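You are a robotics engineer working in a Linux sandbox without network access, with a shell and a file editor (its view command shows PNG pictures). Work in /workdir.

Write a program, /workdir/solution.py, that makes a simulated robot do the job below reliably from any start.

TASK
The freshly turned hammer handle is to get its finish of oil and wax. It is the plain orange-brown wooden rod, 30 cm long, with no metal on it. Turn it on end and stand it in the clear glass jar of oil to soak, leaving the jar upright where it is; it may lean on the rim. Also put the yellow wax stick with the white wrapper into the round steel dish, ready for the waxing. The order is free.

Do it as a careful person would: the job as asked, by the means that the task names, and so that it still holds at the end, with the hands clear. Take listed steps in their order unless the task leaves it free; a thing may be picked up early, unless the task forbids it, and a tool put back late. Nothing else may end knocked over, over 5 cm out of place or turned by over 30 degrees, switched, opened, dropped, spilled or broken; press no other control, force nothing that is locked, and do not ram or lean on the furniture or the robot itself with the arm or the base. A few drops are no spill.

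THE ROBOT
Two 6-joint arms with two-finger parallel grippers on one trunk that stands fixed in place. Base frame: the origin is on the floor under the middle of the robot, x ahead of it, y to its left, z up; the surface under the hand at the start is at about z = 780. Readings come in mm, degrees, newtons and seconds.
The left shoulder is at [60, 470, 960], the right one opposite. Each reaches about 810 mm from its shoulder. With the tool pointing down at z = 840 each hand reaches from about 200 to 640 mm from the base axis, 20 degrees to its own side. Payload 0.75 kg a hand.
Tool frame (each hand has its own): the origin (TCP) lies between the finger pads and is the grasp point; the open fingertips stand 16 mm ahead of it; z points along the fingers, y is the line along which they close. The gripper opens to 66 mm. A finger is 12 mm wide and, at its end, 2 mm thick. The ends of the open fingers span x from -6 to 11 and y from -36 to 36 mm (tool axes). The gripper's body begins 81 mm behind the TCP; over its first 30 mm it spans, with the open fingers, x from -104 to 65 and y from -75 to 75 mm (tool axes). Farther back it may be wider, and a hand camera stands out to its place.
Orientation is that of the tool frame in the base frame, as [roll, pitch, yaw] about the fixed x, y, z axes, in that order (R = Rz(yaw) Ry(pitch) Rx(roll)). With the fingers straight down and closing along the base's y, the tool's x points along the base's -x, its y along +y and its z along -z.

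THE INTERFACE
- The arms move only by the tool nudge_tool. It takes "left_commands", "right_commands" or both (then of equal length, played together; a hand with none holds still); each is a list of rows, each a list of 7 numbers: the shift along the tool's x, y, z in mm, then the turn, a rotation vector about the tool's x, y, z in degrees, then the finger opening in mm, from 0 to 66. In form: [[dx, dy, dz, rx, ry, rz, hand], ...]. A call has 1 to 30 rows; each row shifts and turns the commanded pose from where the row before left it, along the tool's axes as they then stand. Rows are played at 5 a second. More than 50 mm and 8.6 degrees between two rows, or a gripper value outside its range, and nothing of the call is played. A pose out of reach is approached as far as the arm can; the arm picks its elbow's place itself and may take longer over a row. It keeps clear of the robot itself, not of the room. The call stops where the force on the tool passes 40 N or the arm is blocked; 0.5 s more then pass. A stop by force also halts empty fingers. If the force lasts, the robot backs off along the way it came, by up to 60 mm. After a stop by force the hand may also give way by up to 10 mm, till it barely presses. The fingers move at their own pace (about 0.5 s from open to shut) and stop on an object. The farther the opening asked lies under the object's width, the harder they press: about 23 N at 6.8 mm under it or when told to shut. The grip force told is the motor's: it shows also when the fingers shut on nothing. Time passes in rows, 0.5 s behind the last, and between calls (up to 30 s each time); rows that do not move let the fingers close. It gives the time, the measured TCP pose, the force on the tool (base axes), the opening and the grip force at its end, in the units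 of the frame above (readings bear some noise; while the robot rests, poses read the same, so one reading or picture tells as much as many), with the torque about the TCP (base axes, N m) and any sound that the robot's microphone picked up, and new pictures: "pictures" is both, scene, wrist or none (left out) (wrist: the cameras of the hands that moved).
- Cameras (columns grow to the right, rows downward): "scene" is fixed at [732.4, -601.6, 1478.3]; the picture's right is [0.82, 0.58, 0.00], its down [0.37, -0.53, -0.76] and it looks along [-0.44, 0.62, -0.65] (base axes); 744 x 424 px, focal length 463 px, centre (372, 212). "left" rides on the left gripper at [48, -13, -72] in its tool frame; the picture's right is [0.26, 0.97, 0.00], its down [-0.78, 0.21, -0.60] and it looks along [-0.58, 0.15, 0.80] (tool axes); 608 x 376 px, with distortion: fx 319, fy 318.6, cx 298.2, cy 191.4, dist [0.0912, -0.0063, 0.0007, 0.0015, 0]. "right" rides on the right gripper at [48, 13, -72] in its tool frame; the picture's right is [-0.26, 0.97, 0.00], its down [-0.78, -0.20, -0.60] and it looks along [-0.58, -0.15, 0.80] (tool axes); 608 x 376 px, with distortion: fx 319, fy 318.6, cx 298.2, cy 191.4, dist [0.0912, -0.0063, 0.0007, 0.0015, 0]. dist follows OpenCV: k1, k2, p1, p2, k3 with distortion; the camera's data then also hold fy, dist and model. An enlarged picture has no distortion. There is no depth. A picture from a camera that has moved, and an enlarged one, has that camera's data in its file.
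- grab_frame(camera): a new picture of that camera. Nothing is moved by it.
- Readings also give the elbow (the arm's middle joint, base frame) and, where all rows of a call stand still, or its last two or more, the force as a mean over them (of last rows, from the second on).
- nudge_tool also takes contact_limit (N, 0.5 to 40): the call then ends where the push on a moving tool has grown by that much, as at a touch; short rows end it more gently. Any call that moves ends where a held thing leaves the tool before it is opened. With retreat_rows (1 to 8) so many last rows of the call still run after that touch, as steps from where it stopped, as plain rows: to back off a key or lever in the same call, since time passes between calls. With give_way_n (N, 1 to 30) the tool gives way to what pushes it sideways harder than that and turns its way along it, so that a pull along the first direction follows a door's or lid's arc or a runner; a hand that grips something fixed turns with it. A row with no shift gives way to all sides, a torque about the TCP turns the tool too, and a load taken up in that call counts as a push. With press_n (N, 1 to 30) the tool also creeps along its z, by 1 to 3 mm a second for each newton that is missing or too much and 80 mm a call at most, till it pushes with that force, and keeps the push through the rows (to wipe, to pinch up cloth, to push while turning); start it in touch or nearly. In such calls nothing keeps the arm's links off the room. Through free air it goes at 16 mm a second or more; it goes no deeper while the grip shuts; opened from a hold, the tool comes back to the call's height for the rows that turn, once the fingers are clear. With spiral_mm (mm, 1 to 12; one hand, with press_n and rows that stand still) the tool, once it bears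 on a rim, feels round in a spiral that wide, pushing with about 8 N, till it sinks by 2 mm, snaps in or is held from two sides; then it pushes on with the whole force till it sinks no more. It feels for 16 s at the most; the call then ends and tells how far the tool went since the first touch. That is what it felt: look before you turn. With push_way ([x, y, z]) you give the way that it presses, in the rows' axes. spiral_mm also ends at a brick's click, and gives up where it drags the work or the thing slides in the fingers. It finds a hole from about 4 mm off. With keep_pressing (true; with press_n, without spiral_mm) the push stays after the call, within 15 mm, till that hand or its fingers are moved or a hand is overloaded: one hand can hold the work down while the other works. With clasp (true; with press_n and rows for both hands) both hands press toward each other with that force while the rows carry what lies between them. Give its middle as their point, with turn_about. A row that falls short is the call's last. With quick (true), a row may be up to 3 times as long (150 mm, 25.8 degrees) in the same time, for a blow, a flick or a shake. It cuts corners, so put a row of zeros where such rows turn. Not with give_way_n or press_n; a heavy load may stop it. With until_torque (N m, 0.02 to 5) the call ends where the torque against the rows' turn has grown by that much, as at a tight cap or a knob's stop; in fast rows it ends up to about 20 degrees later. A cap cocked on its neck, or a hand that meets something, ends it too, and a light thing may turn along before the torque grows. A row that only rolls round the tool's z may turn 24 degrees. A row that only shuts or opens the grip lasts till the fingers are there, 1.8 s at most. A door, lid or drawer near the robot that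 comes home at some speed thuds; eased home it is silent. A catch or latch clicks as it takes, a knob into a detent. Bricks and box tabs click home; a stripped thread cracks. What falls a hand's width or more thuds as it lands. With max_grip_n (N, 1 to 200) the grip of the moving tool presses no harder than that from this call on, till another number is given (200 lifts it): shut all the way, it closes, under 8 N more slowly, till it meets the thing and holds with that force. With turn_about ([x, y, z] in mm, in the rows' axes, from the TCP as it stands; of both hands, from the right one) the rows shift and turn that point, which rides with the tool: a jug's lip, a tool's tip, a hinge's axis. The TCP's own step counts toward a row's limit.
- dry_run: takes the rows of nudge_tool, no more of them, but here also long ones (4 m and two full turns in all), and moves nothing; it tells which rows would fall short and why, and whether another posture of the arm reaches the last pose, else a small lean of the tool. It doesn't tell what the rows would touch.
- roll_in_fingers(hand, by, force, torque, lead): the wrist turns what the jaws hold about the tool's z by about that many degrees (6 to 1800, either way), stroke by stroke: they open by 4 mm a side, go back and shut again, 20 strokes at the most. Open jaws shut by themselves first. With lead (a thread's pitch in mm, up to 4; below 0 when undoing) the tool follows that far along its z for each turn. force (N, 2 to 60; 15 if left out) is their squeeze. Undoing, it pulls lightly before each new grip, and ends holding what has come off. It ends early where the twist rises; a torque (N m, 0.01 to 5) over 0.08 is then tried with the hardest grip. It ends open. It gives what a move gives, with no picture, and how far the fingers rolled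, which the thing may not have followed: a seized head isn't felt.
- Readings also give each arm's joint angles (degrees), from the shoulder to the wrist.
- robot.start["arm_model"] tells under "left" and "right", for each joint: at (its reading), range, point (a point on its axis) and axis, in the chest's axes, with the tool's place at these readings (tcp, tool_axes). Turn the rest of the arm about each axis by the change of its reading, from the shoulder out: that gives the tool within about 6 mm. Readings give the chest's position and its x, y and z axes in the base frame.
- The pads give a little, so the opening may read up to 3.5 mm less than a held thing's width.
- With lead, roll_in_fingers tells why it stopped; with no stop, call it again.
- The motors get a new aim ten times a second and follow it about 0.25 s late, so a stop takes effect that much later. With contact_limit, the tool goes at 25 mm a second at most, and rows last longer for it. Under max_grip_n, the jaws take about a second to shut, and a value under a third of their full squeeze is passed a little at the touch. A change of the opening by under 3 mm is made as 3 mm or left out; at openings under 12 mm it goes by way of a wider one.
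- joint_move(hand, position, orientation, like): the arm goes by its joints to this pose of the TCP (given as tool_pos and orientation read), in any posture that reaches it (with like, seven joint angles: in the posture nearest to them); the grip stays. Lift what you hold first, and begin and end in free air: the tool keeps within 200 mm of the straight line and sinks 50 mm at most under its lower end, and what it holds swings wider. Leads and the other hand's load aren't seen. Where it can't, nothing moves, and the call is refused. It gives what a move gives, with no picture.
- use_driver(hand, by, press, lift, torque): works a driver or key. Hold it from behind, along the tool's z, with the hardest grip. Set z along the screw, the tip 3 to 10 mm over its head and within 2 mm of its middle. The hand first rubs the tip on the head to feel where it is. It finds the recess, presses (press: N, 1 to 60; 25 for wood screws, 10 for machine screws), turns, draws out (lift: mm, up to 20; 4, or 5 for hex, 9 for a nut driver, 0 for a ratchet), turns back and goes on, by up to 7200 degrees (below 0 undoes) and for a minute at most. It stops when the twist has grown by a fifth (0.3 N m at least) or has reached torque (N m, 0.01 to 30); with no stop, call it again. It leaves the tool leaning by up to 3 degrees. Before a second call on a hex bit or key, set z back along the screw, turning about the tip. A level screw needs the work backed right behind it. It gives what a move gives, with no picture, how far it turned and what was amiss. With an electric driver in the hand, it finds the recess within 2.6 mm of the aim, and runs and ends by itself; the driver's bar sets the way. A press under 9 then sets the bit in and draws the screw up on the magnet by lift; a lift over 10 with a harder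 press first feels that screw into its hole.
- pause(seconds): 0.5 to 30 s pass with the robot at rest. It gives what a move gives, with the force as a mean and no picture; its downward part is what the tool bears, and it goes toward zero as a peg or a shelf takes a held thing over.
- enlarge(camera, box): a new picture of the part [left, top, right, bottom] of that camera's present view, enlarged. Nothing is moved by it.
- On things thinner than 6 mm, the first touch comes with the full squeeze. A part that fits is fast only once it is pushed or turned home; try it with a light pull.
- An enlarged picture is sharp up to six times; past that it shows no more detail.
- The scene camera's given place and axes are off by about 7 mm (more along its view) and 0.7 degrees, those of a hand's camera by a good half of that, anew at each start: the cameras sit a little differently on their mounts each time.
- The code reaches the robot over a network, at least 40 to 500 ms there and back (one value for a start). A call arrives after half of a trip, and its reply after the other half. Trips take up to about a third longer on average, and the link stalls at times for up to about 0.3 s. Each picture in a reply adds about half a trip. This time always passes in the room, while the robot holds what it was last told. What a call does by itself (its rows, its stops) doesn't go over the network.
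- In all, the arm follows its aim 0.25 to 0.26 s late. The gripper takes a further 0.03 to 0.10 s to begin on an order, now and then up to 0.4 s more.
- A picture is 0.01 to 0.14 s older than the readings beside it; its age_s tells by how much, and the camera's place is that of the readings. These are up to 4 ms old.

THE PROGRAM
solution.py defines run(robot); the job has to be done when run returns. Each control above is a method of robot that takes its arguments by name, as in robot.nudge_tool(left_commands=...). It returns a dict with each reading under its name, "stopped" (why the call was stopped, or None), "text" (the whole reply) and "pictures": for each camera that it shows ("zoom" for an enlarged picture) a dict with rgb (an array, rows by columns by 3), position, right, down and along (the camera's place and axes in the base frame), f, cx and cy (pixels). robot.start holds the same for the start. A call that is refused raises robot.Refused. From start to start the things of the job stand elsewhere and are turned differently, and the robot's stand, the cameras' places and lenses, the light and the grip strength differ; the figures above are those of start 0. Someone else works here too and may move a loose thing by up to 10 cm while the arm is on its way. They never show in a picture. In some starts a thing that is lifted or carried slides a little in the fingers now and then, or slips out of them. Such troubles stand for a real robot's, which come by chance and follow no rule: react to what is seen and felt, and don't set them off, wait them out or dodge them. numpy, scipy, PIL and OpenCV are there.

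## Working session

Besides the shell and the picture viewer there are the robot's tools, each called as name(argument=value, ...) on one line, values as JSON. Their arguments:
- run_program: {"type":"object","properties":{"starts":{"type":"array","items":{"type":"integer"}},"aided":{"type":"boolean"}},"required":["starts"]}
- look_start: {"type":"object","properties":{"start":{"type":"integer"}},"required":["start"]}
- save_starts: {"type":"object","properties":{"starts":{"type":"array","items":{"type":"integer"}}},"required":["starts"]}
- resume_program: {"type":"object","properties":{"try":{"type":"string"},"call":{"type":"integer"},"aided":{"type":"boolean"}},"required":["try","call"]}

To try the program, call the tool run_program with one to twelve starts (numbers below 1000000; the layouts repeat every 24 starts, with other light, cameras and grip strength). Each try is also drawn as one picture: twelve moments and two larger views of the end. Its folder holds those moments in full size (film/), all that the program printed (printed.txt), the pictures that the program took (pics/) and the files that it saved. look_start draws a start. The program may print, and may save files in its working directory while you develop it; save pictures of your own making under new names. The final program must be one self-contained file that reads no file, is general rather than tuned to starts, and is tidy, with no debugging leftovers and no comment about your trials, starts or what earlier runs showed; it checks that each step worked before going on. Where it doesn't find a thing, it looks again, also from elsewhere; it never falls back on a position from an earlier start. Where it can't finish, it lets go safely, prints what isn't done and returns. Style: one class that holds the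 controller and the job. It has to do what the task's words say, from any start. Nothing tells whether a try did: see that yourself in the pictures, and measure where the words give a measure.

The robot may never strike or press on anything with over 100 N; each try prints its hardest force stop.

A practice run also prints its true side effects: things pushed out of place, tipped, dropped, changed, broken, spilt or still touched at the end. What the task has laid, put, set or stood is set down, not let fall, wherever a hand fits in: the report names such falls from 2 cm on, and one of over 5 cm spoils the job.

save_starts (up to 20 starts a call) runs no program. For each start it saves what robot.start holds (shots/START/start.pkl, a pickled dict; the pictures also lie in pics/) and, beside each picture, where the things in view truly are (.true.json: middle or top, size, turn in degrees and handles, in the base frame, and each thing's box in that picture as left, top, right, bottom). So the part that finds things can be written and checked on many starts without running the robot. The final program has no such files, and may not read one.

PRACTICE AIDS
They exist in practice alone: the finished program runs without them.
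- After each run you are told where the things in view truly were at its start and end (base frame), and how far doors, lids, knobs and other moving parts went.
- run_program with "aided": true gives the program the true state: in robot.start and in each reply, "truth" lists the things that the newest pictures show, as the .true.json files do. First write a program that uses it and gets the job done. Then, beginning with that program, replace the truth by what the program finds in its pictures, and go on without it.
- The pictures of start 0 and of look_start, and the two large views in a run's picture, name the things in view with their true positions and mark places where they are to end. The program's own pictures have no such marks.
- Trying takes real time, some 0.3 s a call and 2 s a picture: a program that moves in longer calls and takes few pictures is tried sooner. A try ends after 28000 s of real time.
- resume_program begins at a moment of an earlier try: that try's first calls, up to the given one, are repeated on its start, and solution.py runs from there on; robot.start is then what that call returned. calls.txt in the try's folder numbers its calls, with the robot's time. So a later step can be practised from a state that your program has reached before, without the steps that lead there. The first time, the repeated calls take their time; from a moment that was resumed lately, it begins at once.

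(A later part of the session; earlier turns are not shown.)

```bash
cd /workdir/runs; awk '/^GRASP handle/{c++} c>=1' 012_start89/log.txt | head -120 | cut -c1-210
```

```text
GRASP handle right at -15 tilt -10 lean 0 x1.0 flip 0 1.7s
   #63 fingers r 58 -> 58.2 0.1
   #64 swing r [ 48.2  21.7  84.6  -9.7  73.  140.8] -> [-0.2  0.2  0.9  0.2  0.1 -0.6] at [ 381.9 -158.6  926.3] gap 58.2 t 94.9
[19] #67 refresh() -> False: s:d 0.74/1.00 s:j 0.84/1.00 s:h 0.98/0.75 s:h 0.69/0.66
   #68 push r [ -1.5  -1.  -50.2] [-4.5  3.7 -0. ] got [ -2.5  -1.3 -50.6] [-4.4  3.6 -0.4] F [-11.3 -13.7   0.6] gap 58.2 z 875.7
[20] #69 look(['handle'], ['right'], 37.5, True) -> True: r:h 0.97/0.57 r:d 0.00/0.00 r:j 0.00/0.00
      bias l [ 5.3 -2.1 -2.1] [ 1.3 -2.6  3.2] r [-11.6  -3.9  -1.2] [ 3.2  0.3 -2.1]
   #70 push r [  8.8 -24.3 -41.7] [ 0. -0. -0.] got [ 11.9 -18.2 -37.3] [ 0.6 -0.5 -0.1] F [2.  3.6 5.8] gap 58.2 z 840.5
   #71 push r [-3.1 -6.1  0. ] [-0. -0. -0.] got [-3.9 -7.9 -7.8] [-0.8  0.7  0.1] F [7.8 9.6 1.4] gap 58.2 z 832.7
[21] #72 look(['handle'], ['right'], 16.5, True) -> True: r:h 0.98/0.65 r:d 0.00/0.00 r:j 0.00/0.00
      bias l [ 5.3 -2.1 -2.1] [ 1.3 -2.6  3.2] r [-12.   -3.7  -0.4] [ 3.2  0.6 -1.8]
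   #73 push r [  1.3   0.7 -32.4] [ 0. -0. -0.] got [  1.6   1.5 -23.8] [ 0.8 -0.7  0.2] F [2.9 4.  5.4] gap 58.2 z 809.7
   #74 push r [-0.3 -0.8 -8.6] [-0. -0. -0.] got [-0.7 -0.9 -8.3] [-0.1 -0.   0.1] F [3.8 4.  6.1] gap 58.2 z 801.4
   #75 fingers r 0 -> 24.0 21.0
   #76 push r [ 0.3  0.4 55.2] [-0.4  0.  -1. ] got [-5.2 -7.4 31.5] [-2.5  1.9 -1.2] F [ -2.1  -1.7 -11.1] gap 24.0 z 832.4
   #77 push r [ 5.5  7.8 23.7] [ 2.1 -1.9  0.1] got [ 7.5  8.3 22.9] [ 1.8 -1.7 -0.2] F [ -1.7  -2.8 -10.4] gap 24.0 z 855.3
PUT
[22] #79 refresh() -> False: s:d 0.75/1.00 s:j 0.83/1.00
   #79 fingers l 66.0 -> 65.9 0.1
   #80 swing l [ 34.   16.8  75.    5.   64.4 -11.7] -> [-0.1  0.2  0.8 -0.4  0.4  0.5] at [ 489.4  165.4 1028.8] gap 65.9 t 116.2
   #81 swing r [ 42.   27.9  65.9 -16.7  30.4  84.8] -> [ 0.2  2.1  0.7 -0.   0.8  0.3] at [ 555.4  -54.  1036.9] gap 23.7 t 119.0
   refused joint_move it found no way there; nothing moved
   #81 swing r [ 41.5  51.4  44.4 -19.8 -19.7  21.2] -> [  0.7 -21.4  22.2   3.1  50.9  63.9] at [ 555.4  -54.  1036.9] gap 23.7 t 119.0
   #83 follow r [ 41.5  51.4  44.4 -19.8 -19.7  21.2] -> [ 0.1 -0.6 -1.8 -1.4  1.   1.2] at [ 602.4   49.  1134.3] gap 23.4
[23] #85 look(['handle', 'jar'], ['scene', 'left'], 60, False) -> True: s:h 0.82/0.90 s:j 0.89/0.95 l:h 0.86/0.37 l:j 0.77/1.00
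      bias l [ 0.8 11.3 -1. ] [ 1.9 -0.5  0.5] r [-12.   -3.7  -0.4] [ 3.2  0.6 -1.8]
      held [ 14.4 -11.9  20.8] axis [ 98.6   3.7 -16.1] rel [ 12.   -6.4 344.5] dir [  3.    7.3 -99.7]
   #86 push r [-11.7   7.2 -58.2] [-4.2  1.7 -0.1] got [ -8.2   4.7 -64.6] [-4.1  1.5 -0.1] F [13.6 11.7  0.8] gap 23.4 z 1069.7
   #87 push r [-4.2  2.3  0. ] [-0.  0. -0.] got [-3.5  3.1 -6.4] [-0.4  0.4 -0.1] F [16.5 14.6  0.1] gap 23.4 z 1063.3
   #88 push r [ 0.5  0.4 12.9] [ 0. -0.  0.] got [ 0.6  0.8 -1.4] [-0.9  0.7 -0. ] F [-9.4 -9.  -8.2] gap 23.4 z 1061.9
   #89 push r [ 1.8  2.1 14.7] [ 0. -0.  0.] got [ 2.1  2.2 14.2] [-0.   0.1  0.1] F [-6.4 -8.5 -8.2] gap 23.4 z 1076.1
[24] #91 look(['handle', 'jar'], ['scene', 'left'], 60, False) -> True: s:h 0.80/0.84 s:j 0.73/0.75 l:h 0.90/0.54 l:j 0.82/1.00
      bias l [-4.3 26.5  6.7] [-2.4  3.8 -0. ] r [-12.   -3.7  -0.4] [ 3.2  0.6 -1.8]
      held [19.6  1.1 33. ] axis [99.1  9.8 -9.6] rel [  4.4 -17.5 280.4] dir [ -1.4   6.7 -99.8]
SETBACK RuntimeError('the way into the jar has changed')
PUT
[25] #93 refresh() -> True: s:j 0.68/0.83
   #93 fingers l 66.0 -> 65.9 0.1
   #94 swing l [ 30.6  15.3  80.9  13.6  55.6 -22.9] -> [ 0.1  2.2 -0.2 -0.5  0.4  0. ] at [ 493.5  192.7 1017.1] gap 65.9 t 144.2
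[26] #96 look(['handle', 'jar'], ['scene', 'left'], 60, False) -> True: s:h 0.81/0.84 s:j 0.79/0.92 l:h 0.88/0.53 l:j 0.84/1.00
      bias l [ 0.2  9.4 12.1] [ 4.2  1.6 -0.1] r [-12.   -3.7  -0.4] [ 3.2  0.6 -1.8]
      held [ 14.5 -13.5  17.5] axis [ 98.1   1.  -19.5] rel [  7.5   8.7 289.3] dir [ -1.7  -6.1 -99.8]
SETBACK RuntimeError('the way into the jar has changed')
PUT
[27] #98 refresh() -> False: s:j 0.75/0.93
   #98 fingers l 66.0 -> 65.9 0.1
   #99 swing l [ 29.1  18.8  76.1  12.3  58.6 -34. ] -> [ 0.1  0.1  1.1 -0.  -0.4  0.5] at [ 513.   184.6 1029.1] gap 65.9 t 151.2
   #100 swing r [ 42.8  47.4  54.  -12.1 -26.4  12.5] -> [ 0.2  3.4 -0.1 -0.5  0.7  0.4] at [ 588.    55.6 1063.9] gap 23.4 t 152.5
[28] #102 look(['handle', 'jar'], ['scene', 'left'], 60, False) -> True: s:h 0.84/0.86 s:j 0.80/1.00 l:h 0.96/0.57 l:j 0.83/1.00
      bias l [ 3.2 -0.2  0.2] [ 3.8 -6.8  3. ] r [-12.   -3.7  -0.4] [ 3.2  0.6 -1.8]
      held [ -2.9 -26.8   7.7] axis [ 98.4   3.2 -17.6] rel [-22.   34.8 288.9] dir [  -1.7    1.1 -100. ]
SETBACK RuntimeError('the way into the jar has changed')
PUT
[29] #108 find('jar', None) -> None: s:j 0.62/1.00 s:j 0.29/0.59 s:j 0.66/0.94
      at [614.   40.9 780. ] [100.   0.   0.] False
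[30] #108 refresh() -> True: s:j 0.62/1.00 s:j 0.29/0.59 s:j 0.66/0.94
   #108 fingers l 66.0 -> 65.9 0.0
   #109 swing l [ 31.2  24.6  62.4   6.5  73.7 -25.7] -> [-0.1  0.5  0.4  0.1  0.1 -0.1] at [ 517.1  170.  1029.1] gap 65.9 t 163.1
[31] #111 look(['handle', 'jar'], ['scene', 'left'], 60, False) -> True: s:h 0.84/0.86 s:j 0.80/0.91 l:h 0.93/0.53 l:j 0.82/1.00
      bias l [-0.5 11.2  4.7] [ 3.2 -0.8  2.2] r [-12.   -3.7  -0.4] [ 3.2  0.6 -1.8]
      held [ 12.9 -13.8  17.8] axis [ 98.4   2.8 -17.5] rel [ -0.3   2.1 275.4] dir [  -1.2    1.1 -100. ]
   #112 push r [  2.2  -3.8 -30.4] [-0. -0. -0.] got [-1.8 -5.9 -5.2] [ 1.3 -1.5  0.1] F [9.5 9.  2.1] gap 23.4 z 1060.3
   #113 push r [ -0.1  -1.4 -26. ] [-0.  0. -0.] got [ -1.2  -1.9 -17. ] [ 0.4 -0.4 -0. ] F [5.5 4.3 4.4] gap 23.4 z 1043.3
   #114 push r [-0.1 -0.6 -9.3] [-0.  0. -0.] got [ 0.  -1.5 -9.3] [0.  0.  0.1] F [4.9 4.3 4.2] gap 23.4 z 1034.0
[32] #116 look(['handle', 'jar'], ['scene', 'left'], 24, False) -> True: s:h 0.84/0.89 s:j 0.74/0.90 l:h 0.95/0.63 l:j 0.73/1.00
      bias l [-1.2  2.3 11.1] [ 3.3 -3.3  3.2] r [-12.   -3.7  -0.4] [ 3.2  0.6 -1.8]
      held [ -1.4 -24.8  10.5] axis [ 98.4   3.  -17.4] rel [ -5.8  -3.9 258. ] dir [  2.    4.3 -99.9]
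   #117 push r [  5.8   3.9 -12.9] [-2.5  1.2 -0.3] got [  5.3   2.9 -21. ] [-2.9  1.5 -0.4] F [-19.3 -16.1   2.9] gap 23.4 z 1013.0
   #118 push r [1.5 2.2 8.1] [ 0. -0.  0.] got [2.5 1.5 6.5] [0. 0. 0.] F [-23.6 -20.5   0.5] gap 23.4 z 1019.5
[33] #120 look(['handle', 'jar'], ['scene', 'left'], 24, False) -> True: s:h 0.84/0.85 s:j 0.78/0.67 l:h 0.95/0.65 l:j 0.66/1.00
      bias l [-1.6  6.  19.2] [ 2.1 -0.3  3.6] r [-12.   -3.7  -0.4] [ 3.2  0.6 -1.8]
      held [ -0.2 -20.6  13.6] axis [ 98.8   5.6 -14.7] rel [  8.7 -18.6 243.2] dir [  -0.6    3.  -100. ]
SETBACK RuntimeError('the way into the jar has changed')
   #121 push r [-4.6  3.  55.3] [ 0.6 -0.4  0.1] got [ 2.6  3.1 18.7] [-1.2  1.8 -0.5] F [  0.8  -1.8 -10.1] gap 23.4 z 1038.2
   #122 push r [-7.2 -0.1 36.6] [ 1.8 -2.2  0.5] got [-5.6  3.8 36.3] [ 1.4 -2.1  0.6] F [ 1.2  0.7 -9. ] gap 23.4 z 1074.5
SPOT False 0.6
LAY [420. -80.] [-86.6 -50. ]
   #123 swing l [ 28.5 -27.1 112.1  -2.1  95.5   6.9] -> [ 0.2  1.4 -0.3  0.1 -0.3 -0.1] at [ 253.2  377.  1096. ] gap 65.9 t 186.8
   #124 swing r [41.4 16.1 76.9 -3.8 33.8  7.5] -> [ 0.1  3.  -0.4  0.   0.3 -0. ] at [ 507.5  -77.7 1066.2] gap 23.4 t 189.6
   #125 swing r [48.6 34.1 72.5  0.8 60.7 16.6] -> [-0.2  0.4  1.1 -0.4 -0.4 -0.3] at [408.5 -65.7 884.4] gap 23.4 t 191.2
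SET DOWN
   #126 push r [ -1.6   1.8 -30. ] [-1.3  1.7 -0.2] got [ -1.7   2.1 -28.6] [-1.4  1.9 -0.4] F [ -7.9 -10.8   1.9] gap 23.4 z 855.8
   #127 push r [  0.3  -0.2 -11. ] [ 0. -0.  0.] got [ 1.9  2.5 -7.6] [ 0.4 -0.3  0. ] F [1.6 1.3 4.3] gap 23.4 z 848.2
   #128 push r [-1.8 -2.9  0. ] [-0.  0.  0.] got [-2.6 -2.9 -5.6] [-0.4  0.3 -0. ] F [6.3 7.9 1.9] gap 23.4 z 842.6
   #129 push r [ -0.  -0. -20.] [0. 0. 0.] got [ -0.8   0.4 -13.5] [ 0.5 -0.2 -0.1] F [3.4 3.6 4.7] gap 23.4 z 829.1
   #130 push r [ -0.   -0.  -11.3] [0. 0. 0.] got [  0.4  -0.1 -12.4] [0. 0. 0.] F [3.2 3.8 4.2] gap 23.4 z 816.7
   #131 push r [-0. -0. -7.] [0. 0. 0.] got [ 0.1  0.1 -6.1] [ 0.1 -0.1 -0. ] F [3.1 2.  5.7] gap 23.4 z 810.6
   #132 push r [-0. -0. -7.] [0. 0. 0.] got [ 0.4  0.3 -5.3] [ 0.1 -0.   0. ] F [2.  2.1 8. ] gap 23.4 z 805.3
   #133 push r [-0. -0. -7.] [0. 0. 0.] got [1.2 1.3 0.1] [ 0.4 -0.3 -0.1] F [-0.1 -1.7 13.6] gap 23.4 z 805.4
   #134 push r [ 0.   0.  11.1] [0. 0. 0.] got [-0.5 -0.5  0.1] [-0.2  0.1  0.1] F [0.4 0.3 2. ] gap 23.4 z 805.5
   #135 fingers r 58 -> 58.6 0.0
   #136 push r [-10.8  -7.6  89. ] [0. 0. 0.] got [-13.1 -10.5  66.4] [-1.7  1.7  0. ] F [-1.1 -2.8 -9.1] gap 58.6 z 871.3
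   #137 push r [ 2.3  2.9 22.6] [ 1.7 -1.7 -0. ] got [ 2.9  3.1 23. ] [ 1.6 -1.6 -0. ] F [ 4.2  3.9 -6.3] gap 58.6 z 894.3
   #138 swing r [ 22.1 -25.7 107.4   3.2  97.8  -0.7] -> [ 0.1  1.3 -0.3 -0.2 -0.3 -0. ] at [ 254.3 -378.  1095.9] gap 58.6 t 213.8
[34] #140 in_vessel('scene', 'wax', 0) -> True: s:w 0.65/1.00 s:w 0.76/1.00 s:w 0.84/1.00
[35] #142 find('jar', None) -> None: s:j 0.85/1.00
      at [612.4  56.7 780. ] [100.   0.   0.] False
[36] #144 find('handle', None) -> None: s:h 0.91/1.00 s:h 0.55/1.00 s:h 0.14/1.00 s:h 0.10/1.00
      at [400.5 -66.5 796.3] [-83.8 -54.6   0. ] False
GRASP handle right at -15 tilt -10 lean -12 x1.0 flip 0 0.7s
   #144 fingers r 58 -> 58.6 0.1
   #145 swing r [42.7 22.9 83.6 16.  54.2  4.2] -> [-0.2  0.3  0.9 -0.3  0.4 -0.1] at [402.6 -88.8 936.1] gap 58.6 t 222.9
[37] #148 refresh() -> False: s:d 0.70/0.78 s:j 0.82/1.00 s:h 0.81/0.85 s:h 0.48/0.86
   #149 push r [ -1.6   1.2 -55.6] [-3.5  4.3 -0.1] got [ -0.4   1.5 -54.6] [-3.3  4.1 -0.3] F [-13.7 -13.3   0.6] gap 58.6 z 881.5
[38] #150 look(['handle'], ['right'], 37.5, True) -> True: r:h 0.98/0.60 r:d 0.22/0.13 r:j 0.92/0.81
      bias l [-1.6  6.  19.2] [ 2.1 -0.3  3.6] r [-19.2  -3.9  -1.5] [-0.4  0.1 -1.6]
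   #151 push r [ 21.8  19.8 -39.2] [-3.7 -1.  -0.4] got [ 22.1  19.2 -39.3] [-3.4 -0.7 -0.6] F [-15.  -15.9   0.9] gap 58.6 z 841.1
[39] #152 look(['handle'], ['right'], 16.5, True) -> True: r:h 0.99/0.65 r:d 0.07/0.03 r:j 0.96/0.59
      bias l [-1.6  6.  19.2] [ 2.1 -0.3  3.6] r [-18.2  -4.2  -1.8] [-0.4  0.3 -1.5]
   #153 push r [ -4.8   7.3 -33.7] [-0. -0.  0.] got [ -3.7  11.5 -30.2] [ 0.2 -0.5  0.2] F [ 1.1 -0.5  4.6] gap 58.6 z 810.6
   #154 push r [-1.1 -4.2 -3.5] [-0.  0.  0.] got [-3.4 -4.  -7.5] [-0.4  0.1 -0. ] F [7.4 7.4 3.5] gap 58.6 z 803.1
   #155 push r [ 2.3 -0.2  4. ] [0. 0. 0.] got [-0.2 -2.2 -0.7] [-0.3  0.4  0.1] F [-10.7  -8.6   0.3] gap 58.6 z 802.4
   #156 push r [2.5 2.  4.7] [ 0. -0. -0.] got [1.6 2.1 5.7] [0.1 0.  0.1] F [-13.9 -13.1  -1. ] gap 58.6 z 808.1
   #157 fingers r 0 -> 24.6 21.4
   #158 push r [ 6.9 -9.9 52.3] [ 0.2 -0.3 -0.1] got [  4.9 -12.1  29.6] [-1.5  1.5 -0.1] F [ -1.9  -1.  -11.8] gap 24.6 z 838.2
   #159 push r [ 2.   2.2 22.7] [ 1.7 -1.8 -0. ] got [ 3.8  3.1 22.7] [ 1.8 -1.6  0.1] F [ 4.9  4.7 -8. ] gap 24.6 z 860.9
PUT
[40] #161 refresh() -> False: s:d 0.75/1.00 s:j 0.83/1.00
   #161 fingers l 66.0 -> 65.9 0.0
   #162 swing l [ 34.5  17.8  78.3   4.6  57.6 -10.9] -> [-0.1  0.1  0.9 -0.1  0.3 -0.1] at [ 489.2  165.2 1028.8] gap 65.9 t 245.6
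```

```bash
cd /workdir/runs; head -75 012_start90/log.txt | cut -c1-210
```

```text
[0] #1 calibrate('left',) -> None: l:f 0.87/0.59
[1] #2 calibrate('right',) -> None: r:f 0.83/0.49
[2] #4 find('dish', None) -> None: s:d 0.94/1.00
      at [452.7 215.7 780. ] [100.   0.   0.] False
[3] #6 find('wax', None) -> None: s:w 0.74/1.00 s:w 0.16/1.00 s:w 0.14/1.00 s:w 0.14/1.00 s:w 0.14/1.00
      at [504.4 -70.8 791. ] [86.4 50.4  0. ] False
   #11 swing l [ 25.4 -27.7 108.8  -0.   98.9   0.4] -> [ 0.3  1.5 -0.4  0.  -0.1  0.2] at [ 253.4  376.7 1096.4] gap 66.0 t 8.6
   #12 swing r [ 25.3 -27.7 108.8  -0.   98.9   0.3] -> [ 0.3  1.2 -0.3  0.   0.2  0.4] at [ 251.9 -378.2 1096.9] gap 66.0 t 10.6
   #17 fingers l 66.0 -> 66.0 0.1
   #18 swing l [ 42.5  -1.9 103.    4.9  64.7 -19. ] -> [-0.2  0.2  0.5 -0.3  0.7  0.2] at [ 337.6  197.5 1005.7] gap 66.0 t 14.9
[4] #20 find('jar', None) -> None: s:j 0.84/1.00 s:j 0.60/0.56 s:j 0.33/1.00 s:j 0.29/1.00 s:j 0.84/1.00 s:j 0.58/0.55 s:j 0.35/1.00 s:j 0.66/0.89 l:j 0.75/0.56
      at [558.2  94.8 780. ] [100.   0.   0.] False
   #26 swing l [ 25.4 -27.7 108.8  -0.   98.9   0.4] -> [ 0.2  1.4 -0.3  0.1 -0.2 -0.3] at [ 253.   377.  1096.3] gap 66.0 t 23.0
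   #32 fingers l 66.0 -> 66.0 0.0
   #33 swing l [ 42.5  -1.9 103.    4.9  64.7 -19. ] -> [-0.3  0.1  0.6 -0.2  0.6 -0.1] at [ 337.6  197.4 1005.8] gap 66.0 t 31.5
[5] #36 find('handle', None) -> None: s:h 0.39/1.00 s:h 0.44/1.00 s:h 0.72/1.00 s:h 0.58/1.00 s:h 0.38/1.00 s:h 0.44/1.00 s:h 0.38/1.00 s:h 0.40/1.00 s:h 0.30/1.00 s:h 0.28/1.00 s:h 0.38/1.00 s:h 0.44/1.00 s:h 
      at [ 383.7 -116.1  796.3] [-5.8 99.8  0. ] False
[6] #37 look([], ['left'], 54, True) -> True: l:d 0.94/0.70 l:w 0.91/1.00 l:j 0.78/0.56 l:h 0.88/0.46
      bias l [ -2.6 -10.5  -0.4] [-4.6 -0.1  2.1] r [0. 0. 0.] [0. 0. 0.]
[7] #38 look([], ['right'], 54, True) -> False: r:d 0.00/0.00 r:w 0.10/0.45 r:j 0.00/0.00 r:h 0.61/0.24
      bias l [ -2.6 -10.5  -0.4] [-4.6 -0.1  2.1] r [0. 0. 0.] [0. 0. 0.]
GRASP wax right at 0 tilt 20 lean 0 x-1.0 flip 0 4.0s
   #39 swing l [ 18.1 -27.7 108.9   4.6  99.4  -4.1] -> [ 0.2  1.3 -0.2 -0.1 -0.2 -0.3] at [ 253.7  378.3 1096.2] gap 66.0 t 45.8
   #40 fingers r 44 -> 44.0 0.0
   #41 swing r [44.2 27.2 76.8 -5.4 51.7 16.3] -> [-0.1  0.4  0.5  0.2  1.  -0.2] at [470.7 -91.8 937.4] gap 44.0 t 49.7
[8] #43 refresh() -> False: s:d 0.94/1.00 s:w 0.73/1.00 s:w 0.12/1.00
   #44 push r [ -0.9   0.8 -60.8] [-3.4  3.4 -0.3] got [  1.1   3.5 -56.2] [-2.4  2.4 -0.2] F [-2.  -2.7  3.6] gap 44.0 z 881.2
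[9] #45 look(['wax'], ['right'], 37.5, True) -> True: r:w 0.92/0.89 r:d 0.02/0.08 r:j 0.50/0.42 r:h 0.00/0.13
      bias l [ -2.6 -10.5  -0.4] [-4.6 -0.1  2.1] r [-3.8 -1.  -3.6] [-0.3 -1.7  4.3]
   #46 push r [ 30.9  15.3 -40.9] [-3.4  1.6  4.1] got [ 29.3  15.3 -47.1] [-3.8  2.1  4.2] F [-19.1 -17.8   0.6] gap 44.0 z 830.5
[10] #47 look(['wax'], ['right'], 16.5, True) -> True: r:w 0.93/0.78 r:d 0.00/0.00 r:j 0.10/0.09 r:h 0.00/0.00
      bias l [ -2.6 -10.5  -0.4] [-4.6 -0.1  2.1] r [-2.4 -3.  -2. ] [-1.2 -2.2  4.4]
   #48 push r [  5.7   5.3 -30.5] [ 0.2 -2.  -0.3] got [  7.1   5.3 -26.8] [ 0.4 -2.1 -0.6] F [-4.4 -5.8  4.9] gap 44.0 z 805.3
   #49 push r [-1.4 -0.  -3.7] [-0.  0.  0.] got [ 0.5  1.  -1.7] [ 0.2 -0.3 -0. ] F [5.4 5.  5.3] gap 44.0 z 803.6
   #50 push r [-1.9 -1.  -2. ] [-0.  0.  0.] got [-2.9 -2.1 -5.7] [-0.3  0.4  0. ] F [8.  6.  3.7] gap 44.0 z 797.9
   #51 push r [1.  1.1 3.7] [-0.  0.  0.] got [-0.5 -0.4 -0.5] [-0.1  0.  -0. ] F [-5.1 -5.2  1.3] gap 44.0 z 797.4
   #52 push r [1.5 1.5 4.2] [-0.  0.  0.] got [-0.2 -0.5  1.9] [-0.3  0.3 -0. ] F [-15.4 -14.9   0.4] gap 44.0 z 799.3
   #53 push r [1.7 2.  2.3] [ 0. -0.  0.] got [2.7 2.8 6.1] [ 0.2 -0.2 -0.1] F [-18.6 -17.3   1.7] gap 44.0 z 805.4
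   #54 push r [-1.  -0.8 -3.8] [-0. -0.  0.] got [0.7 0.8 0.6] [ 0.3 -0.3  0.1] F [1.7 1.1 5.1] gap 44.0 z 806.0
   #55 fingers r 0 -> 24.4 21.1
   #56 push r [-1.8 -2.2 51.2] [-0.5  0.4  0.3] got [-7.5 -8.1 19.6] [-2.8  2.4  0.2] F [ 0.7  0.  -9.2] gap 24.2 z 825.0
   #57 push r [ 5.7  5.9 31.6] [ 2.3 -2.   0.1] got [ 6.5  9.4 31.6] [ 2.1 -1.7  0.4] F [-2.6 -3.3 -9.6] gap 24.2 z 856.6
PUT
[11] #58 refresh() -> False: s:d 0.95/1.00
SPOT True 20110.0
SETBACK RuntimeError('the right hand cannot bring the wax any further')
PUT
[12] #59 refresh() -> False: s:d 0.95/1.00
SPOT True 20110.0
SETBACK RuntimeError('the right hand cannot bring the wax any further')
PUT
[13] #60 refresh() -> False: s:d 0.94/1.00
SPOT True 20110.0
SETBACK RuntimeError('the right hand cannot bring the wax any further')
PUT
[14] #61 refresh() -> False: s:d 0.96/1.00
SPOT True 20110.0
SETBACK RuntimeError('the right hand cannot bring the wax any further')
SPOT False 0.3
LAY [500. -80.] [50.  86.6]
   #62 swing r [ 40.   39.5  64.8   6.1  55.1 -26.8] -> [ 0.3  3.1 -0.1 -0.6  0.2  0.5] at [500.2 -77.5 859.5] gap 24.2 t 80.9
SET DOWN
   #63 push r [  1.2   0.1 -19.1] [ 0. -0.  0.] got [ 2.3  1.6 -2.9] [ 1.1 -1.   0.3] F [7.9 6.7 1.3] gap 24.2 z 856.6
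   #64 push r [ -1.6  -2.  -16.2] [-0.  0. -0.] got [-0.4 -1.5 -9.5] [ 0.4 -0.5 -0.1] F [7.9 6.5 3.9] gap 24.2 z 847.1
   #65 push r [ -0.  -0. -20.] [0. 0. 0.] got [  0.3   0.  -13.4] [ 0.4 -0.4  0. ] F [3.9 4.7 6.6] gap 24.2 z 833.7
   #66 push r [ -0.  -0. -20.] [0. 0. 0.] got [  0.   -0.4 -21. ] [-0.   0.  -0.1] F [1.6 1.8 5.4] gap 24.2 z 812.7
   #67 push r [-0. -0. -7.] [0. 0. 0.] got [ 0.3  0.6 -4.5] [ 0.1 -0.   0.1] F [0.2 0.6 8.2] gap 24.2 z 808.2
   #68 push r [-0. -0. -7.] [0. 0. 0.] got [ 1.   0.9 -3.5] [ 0.3 -0.3 -0.1] F [3.9 3.1 8.8] gap 24.0 z 804.7
   #69 push r [-0. -0. -7.] [0. 0. 0.] got [ 1.1  1.2 -1.8] [ 0.4 -0.4  0. ] F [ 2.5  2.6 12.7] gap 24.0 z 802.9
   #70 push r [ 0.   0.  15.2] [0. 0. 0.] got [-1.6 -1.6  0. ] [-0.4  0.6  0. ] F [0.4 0.2 0.7] gap 24.0 z 802.9
   #71 fingers r 44 -> 44.0 0.1
   #72 push r [-17.5 -29.1  83.3] [0. 0. 0.] got [-18.4 -27.1  65.2] [-0.9  1.2 -0.1] F [17.9 15.7 -4.9] gap 44.0 z 867.0
   #73 push r [ 0.9 -2.  18.1] [ 0.9 -1.2  0.1] got [ 1.9 -2.4 17.1] [ 0.8 -1.4  0.1] F [15.7 13.7 -4. ] gap 44.0 z 884.1
   #74 swing r [ 26.9 -25.6 106.9  -1.2 100.9  -2.6] -> [ 0.1  1.4 -0.3  0.1 -0.3 -0.6] at [ 253.9 -377.5 1096.1] gap 44.0 t 101.4
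[15] #76 find('dish', None) -> None: s:d 0.96/1.00
```

```bash
cd /workdir/runs; cat ../dev/tile.py; ls 012_start90 | head -30; cd 012_start90; python3 ../../dev/tile.py 3 0.7 d04_0.jpg d04_1.jpg d04_2.jpg d05_0.jpg d05_1.jpg d05_2.jpg d06_0.jpg d07_0.jpg; ls pics | head
```

```text
import sys, cv2, numpy as np
def tile(ims,cols=2,scale=1.0):
    h=max(i.shape[0] for i in ims); w=max(i.shape[1] for i in ims)
    rows=(len(ims)+cols-1)//cols
    M=np.zeros((rows*h,cols*w,3),np.uint8)
    for k,i in enumerate(ims):
        M[k//cols*h:k//cols*h+i.shape[0],k%cols*w:k%cols*w+i.shape[1]]=i
    if scale!=1: M=cv2.resize(M,None,fx=scale,fy=scale,interpolation=cv2.INTER_AREA)
    return M
if __name__=='__main__':
    cols=int(sys.argv[1]); sc=float(sys.argv[2])
    ims=[]
    for f in sys.argv[3:]:
        im=cv2.imread(f); cv2.putText(im,f.split('/')[-1][:-4],(5,20),0,0.7,(255,255,255),2); ims.append(im)
    cv2.imwrite('/workdir/dev/v.png',tile(ims,cols,sc))
calls.txt
d00_0.jpg
d01_0.jpg
d02_0.jpg
d03_0.jpg
d03_1.jpg
d04_0.jpg
d04_1.jpg
d04_2.jpg
d04_3.jpg
d04_4.jpg
d04_5.jpg
d04_6.jpg
d04_7.jpg
d04_8.jpg
d05_0.jpg
d05_1.jpg
d05_10.jpg
d05_11.jpg
d05_2.jpg
d05_3.jpg
d05_4.jpg
d05_5.jpg
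d05_6.jpg
d05_7.jpg
d05_8.jpg
d05_9.jpg
d06_0.jpg
d07_0.jpg
d08_0.jpg
000_left.json
000_left.png
000_right.json
000_right.png
000_scene.json
000_scene.png
001_zoom.json
001_zoom.png
002_zoom.json
002_zoom.png
```

View /workdir/dev/v.png

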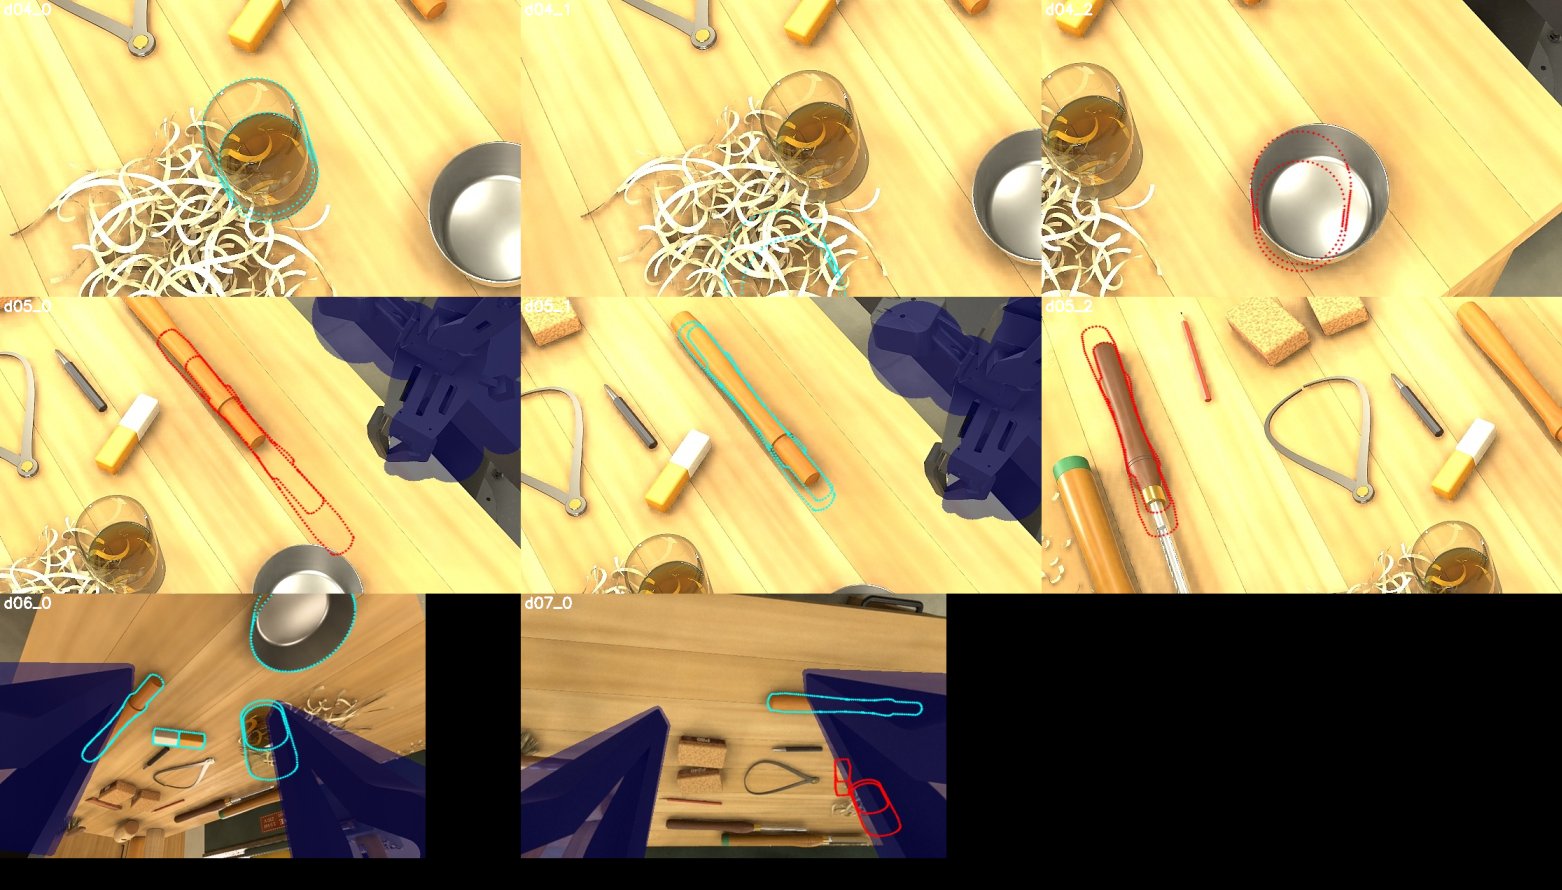

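```bash
cd /workdir/runs/012_start89; python3 ../../dev/tile.py 4 0.6 d23_0.jpg d23_1.jpg d24_0.jpg d24_1.jpg d28_0.jpg d28_1.jpg d33_0.jpg d33_1.jpg; awk '/^\[40\]/{c++} c>=1' log.txt | head -40 | cut -c1-210
```

```text
[40] #161 refresh() -> False: s:d 0.75/1.00 s:j 0.83/1.00
   #161 fingers l 66.0 -> 65.9 0.0
   #162 swing l [ 34.5  17.8  78.3   4.6  57.6 -10.9] -> [-0.1  0.1  0.9 -0.1  0.3 -0.1] at [ 489.2  165.2 1028.8] gap 65.9 t 245.6
   #163 swing r [42.2 17.8 60.8 20.4 65.6  7. ] -> [ 0.2  2.7  0.9 -0.6 -0.1  0.2] at [ 416.1  -48.7 1100.3] gap 24.3 t 247.5
   refused joint_move it found no way there; nothing moved
   #163 swing r [ 42.3  49.8  47.   -6.8 -19.3   8.4] -> [  0.1 -29.3  14.7  26.6  84.8  -1.2] at [ 416.1  -48.7 1100.3] gap 24.3 t 247.5
   #164 stopped: stopped in row 13 (right hand): the held thing left the tool; the commanded pose is now th
SETBACK RuntimeError('the handle slipped out of the fingers')
   #165 fingers r 44 -> 44.2 0.0
   #166 swing l [ 28.5 -27.1 112.1  -2.1  95.5   6.9] -> [ 0.2  1.5 -0.3  0.1 -0.4 -0.1] at [ 253.6  377.3 1095.6] gap 65.9 t 255.8
   #167 swing r [ 24.8 -24.4 106.1  -0.4  98.1   1.3] -> [ 0.2  1.3 -0.2  0.1 -0.4  0. ] at [ 253.5 -376.6 1095.7] gap 44.2 t 258.2
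[41] #169 in_vessel('scene', 'wax', 0) -> True: s:w 0.66/1.00 s:w 0.76/1.00 s:w 0.84/1.00
[42] #171 find('jar', None) -> None: s:j 0.87/1.00
      at [613.   57.2 780. ] [100.   0.   0.] False
   #182 fingers l 66.0 -> 65.9 0.0
   #183 swing l [ 44.    0.1 104.6   2.2  60.7 -13. ] -> [-0.2 -0.1  0.8 -0.2  0.4  0.1] at [ 339.7  197.7 1005. ] gap 65.9 t 274.3
   #190 swing l [ 28.5 -27.1 112.1  -2.1  95.5   6.9] -> [ 0.3  1.5 -0.2  0.  -0.4 -0.1] at [ 253.5  377.  1095.3] gap 65.9 t 284.3
   #191 fingers r 66.0 -> 65.9 0.0
   #192 swing r [ 40.9   1.2  99.7   5.1  64.6 -19.1] -> [-0.2  0.1  0.7 -0.5  0.5  0.3] at [ 339.9 -198.2 1001.8] gap 65.9 t 287.9
   #199 swing r [ 24.8 -24.4 106.1  -0.4  98.1   1.3] -> [ 0.2  1.3 -0.2  0.  -0.4 -0.4] at [ 253.4 -376.9 1095.4] gap 65.9 t 296.3
   #199 fingers l 66.0 -> 65.9 0.1
   #200 swing l [ 41.9  33.1  55.9   2.5  76.5 -14.5] -> [-0.1  0.1  1.2 -0.2  0.   0.4] at [ 470.5   96.8 1002.1] gap 65.9 t 298.5
   #207 swing l [ 28.5 -27.1 112.1  -2.1  95.5   6.9] -> [-0.   1.5 -0.4  0.4 -0.2 -0.5] at [ 253.3  377.1 1096.1] gap 65.9 t 308.0
   #207 fingers r 66.0 -> 65.9 0.0
   #208 swing r [ 39.8  36.7  46.3   4.9  82.6 -18.6] -> [-0.1  0.4  0.6 -0.3  0.5  0.1] at [471.3 -97.3 998.5] gap 65.9 t 310.3
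   #215 swing r [ 24.8 -24.4 106.1  -0.4  98.1   1.3] -> [ 0.2  1.4 -0.4  0.  -0.2 -0.4] at [ 253.6 -376.7 1095.9] gap 65.9 t 319.4
   #215 fingers l 66.0 -> 65.9 0.1
   #216 swing l [63.4 18.9 78.8 -3.2 67.8  8.1] -> [-0.1  0.2  0.7 -0.1  0.6  0. ] at [ 290.6   37.6 1003.9] gap 65.9 t 321.3
   #223 swing l [ 28.5 -27.1 112.1  -2.1  95.5   6.9] -> [ 0.2  1.5 -0.3 -0.2 -0.3 -0. ] at [ 253.9  378.1 1095.8] gap 65.9 t 331.4
   #223 fingers r 66.0 -> 65.9 0.0
   #224 swing r [60.6 19.2 74.9 -0.6 70.6  2.4] -> [-0.2  0.2  0.9  0.   0.4 -0.2] at [ 291.5  -38.1 1000.1] gap 65.9 t 333.4
   #231 swing r [ 24.8 -24.4 106.1  -0.4  98.1   1.3] -> [ 0.4  1.4 -0.3 -0.1 -0.4  0. ] at [ 253.7 -376.5 1096. ] gap 65.9 t 341.8
   #231 fingers l 66.0 -> 65.9 0.1
   #232 swing l [32.2  3.2 94.6 -3.1 78.2 16.5] -> [-0.   0.2  0.6 -0.1  0.5 -0.1] at [ 388.8  280.8 1031.4] gap 65.9 t 343.5
   #239 swing l [ 28.5 -27.1 112.1  -2.1  95.5   6.9] -> [ 0.4  1.4 -0.2 -0.3 -0.3  0.3] at [ 253.4  377.9 1095.7] gap 65.9 t 351.8
   #239 fingers r 66.0 -> 65.9 0.0
   #240 swing r [29.9  4.5 89.4 -1.3 81.  11.6] -> [-0.2  0.1  0.9  0.1  0.4 -0.2] at [ 387.6 -282.1 1027.7] gap 65.9 t 353.4
   #247 swing r [ 24.8 -24.4 106.1  -0.4  98.1   1.3] -> [ 0.   1.4 -0.4 -0.1 -0.3  0. ] at [ 254.4 -377.9 1095.9] gap 65.9 t 362.2
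[43] #247 find('handle', None) -> None: s:h 0.12/1.00 s:h 0.11/1.00 s:h 0.09/1.00 s:h 0.09/1.00 s:h 0.09/1.00 s:h 0.05/1.00 s:h 0.05/1.00 s:h 0.05/1.00 s:h 0.14/1.00 s:h 0.16/1.00 s:h 0.13/1.00 s:h 0.11/1.00 s:
SETBACK RuntimeError('the handle is nowhere to be seen')
```

View /workdir/dev/v.png

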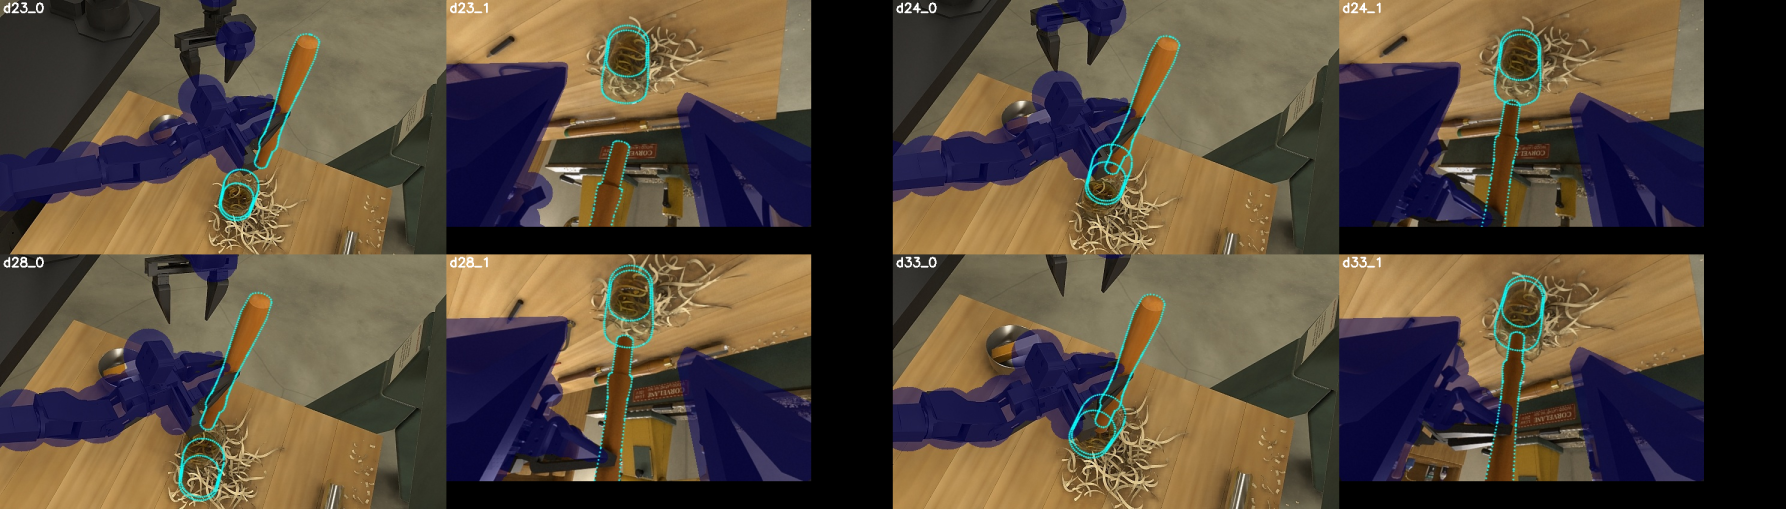

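```bash
cd /workdir/dev; cat replay.py t6.py; cat > ex.py <<'EOF'
import glob, cv2, numpy as np, re
out=[]
fs={int(re.findall(r'\d+',f.split('/')[-3])[-1]):f for f in glob.glob('../shots/*/pics/*scene.png')+glob.glob('../runs/*/pics/000_scene.png')}
for s,f in sorted(fs.items()):
    r=[]
    for cam in ('scene','left','right'):
        im=cv2.imread(f.replace('scene',cam))[...,::-1].astype(float)
        c=im[100:300,250:550] if cam=='scene' else im
        w=(c[...,0]>c[...,2]*1.3)&(c[...,1]>80); m=np.median(c[w],0); r.append((m,(c[w][:,0]>250).mean()))
    out.append((r[0][0][1],s,r))
out.sort(key=lambda x:x[0])
for g,s,r in out[:5]+out[-14:]: print(s,*[f'{m} {p:.2f}' for m,p in r])
print(len(out))
for k in (1,2):
  o=sorted(out,key=lambda x:x[2][k][0][1]); print([(s,r[k][0].tolist(),round(r[k][1],2)) for g,s,r in o[:2]+o[-3:]])
EOF
python3 ex.py
```

```text
import sys,pickle,copy,glob,time,numpy as np,cv2
from core import *
import core
from tile import tile
np.set_printoptions(precision=2,suppress=True,linewidth=200)
class Fake:
    Refused=KeyError
    def __init__(s,pics): s.pics=list(pics)
    def enlarge(s,**k):
        p=dict(s.pics.pop(0)); p['rgb']=cv2.imdecode(p['rgb'],1); return {'pictures':{'zoom':p}}
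def restore(rec,cls=FinishingJob):
    J=cls.__new__(cls); J.__dict__.update(copy.deepcopy(rec[2])); J.robot=Fake(rec[3]); J.overview=None; return J
def records(run): return pickle.load(open(f'/workdir/runs/{run}/records.pkl','rb'))
def runs(pat): return sorted(p.split('/')[-2] for p in glob.glob(f'/workdir/runs/{pat}/records.pkl'))
def overlay(J,v,shape,X,im=None,col=(255,255,0)):
    im=v.rgb[...,::-1].copy() if im is None else im
    for u in J.project(v,place(X,J.outline(v,shape,X,4.0)[0]))[0]:
        if abs(u).max()<5000: cv2.circle(im,(int(u[0]*4),int(u[1]*4)),4,col,-1,16,2)
    return im
# scan ranks on the start pictures
from tplan import *
from multiprocessing import Pool
import glob
class R:
    Refused=KeyError
    def __init__(s,d): s.start=d
    def enlarge(s,camera,box): return {'pictures':{'zoom':s.start['pictures'][camera]}}
def one(s):
    d,T=load(s); J=FinishingJob(R(d)); v=J.view('scene'); o=[]
    for n in NAMES:
        t=truepose(T,n); G=J.scan(v,n); e=[norm(g[:2,3]-t[:2,3]) for g in G]
        o.append(int(np.argmin(e)) if min(e)<40 else 9)
    return o
if __name__=='__main__':
    S=sorted(int(p.split('/')[-1]) for p in glob.glob('../shots/*'))
    with Pool(2) as p:
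        for s,o in zip(S,p.map(one,S)):
            if max(o): print(s,dict(zip(NAMES,o)))
    print(len(S))
86 [148. 109.  65.] 0.00 [144. 122.  79.] 0.00 [173. 128.  74.] 0.00
4 [158. 115.  77.] 0.00 [191. 146.  90.] 0.01 [201. 148.  87.] 0.00
29 [150. 117.  71.] 0.00 [163. 129.  79.] 0.00 [164. 135.  88.] 0.00
6 [150. 118.  80.] 0.00 [155. 124.  73.] 0.00 [190. 145.  84.] 0.00
18 [162. 118.  76.] 0.00 [174. 147.  99.] 0.00 [189. 149.  90.] 0.00
21 [188. 154.  93.] 0.00 [158. 131.  82.] 0.00 [185. 148.  92.] 0.00
60 [186. 155. 101.] 0.00 [181. 145.  86.] 0.00 [188. 148.  89.] 0.00
73 [203. 156.  97.] 0.00 [202. 157.  95.] 0.01 [218. 167. 100.] 0.00
2 [206. 158.  97.] 0.00 [187. 149.  91.] 0.00 [201. 157.  95.] 0.00
67 [193. 158.  96.] 0.00 [182. 146.  89.] 0.00 [187. 151.  93.] 0.00
62 [214. 162.  95.] 0.01 [176. 152.  99.] 0.00 [220. 174. 103.] 0.01
3 [203. 165. 100.] 0.01 [178. 146.  91.] 0.00 [223. 165.  93.] 0.02
69 [189. 165. 105.] 0.00 [179. 139.  84.] 0.00 [206. 175. 113.] 0.00
77 [213. 169. 103.] 0.01 [176. 150. 101.] 0.00 [207. 166. 103.] 0.00
16 [205. 170. 106.] 0.00 [179. 152.  96.] 0.00 [207. 168. 104.] 0.00
24 [220. 171. 106.] 0.11 [180. 157. 100.] 0.01 [194. 152.  87.] 0.00
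91 [215. 171. 105.] 0.00 [244. 204. 129.] 0.46 [233. 178. 106.] 0.22
23 [226. 172. 104.] 0.02 [177. 147.  93.] 0.00 [215. 166.  97.] 0.03
90 [255. 231. 137.] 0.76 [193. 154.  89.] 0.00 [196. 153.  88.] 0.00
83
[(13, [132.0, 110.0, 71.0], np.float64(0.0)), (12, [145.0, 115.0, 71.0], np.float64(0.0)), (87, [199.0, 160.0, 101.0], np.float64(0.0)), (25, [193.0, 161.0, 95.0], np.float64(0.0)), (91, [244.0, 204.0, 129.0], np.float64(0.46))]
[(86, [173.0, 128.0, 74.0], np.float64(0.0)), (58, [168.0, 128.0, 74.0], np.float64(0.0)), (14, [224.0, 177.0, 113.0], np.float64(0.02)), (91, [233.0, 178.0, 106.0], np.float64(0.22)), (72, [253.0, 198.0, 115.0], np.float64(0.62))]
```

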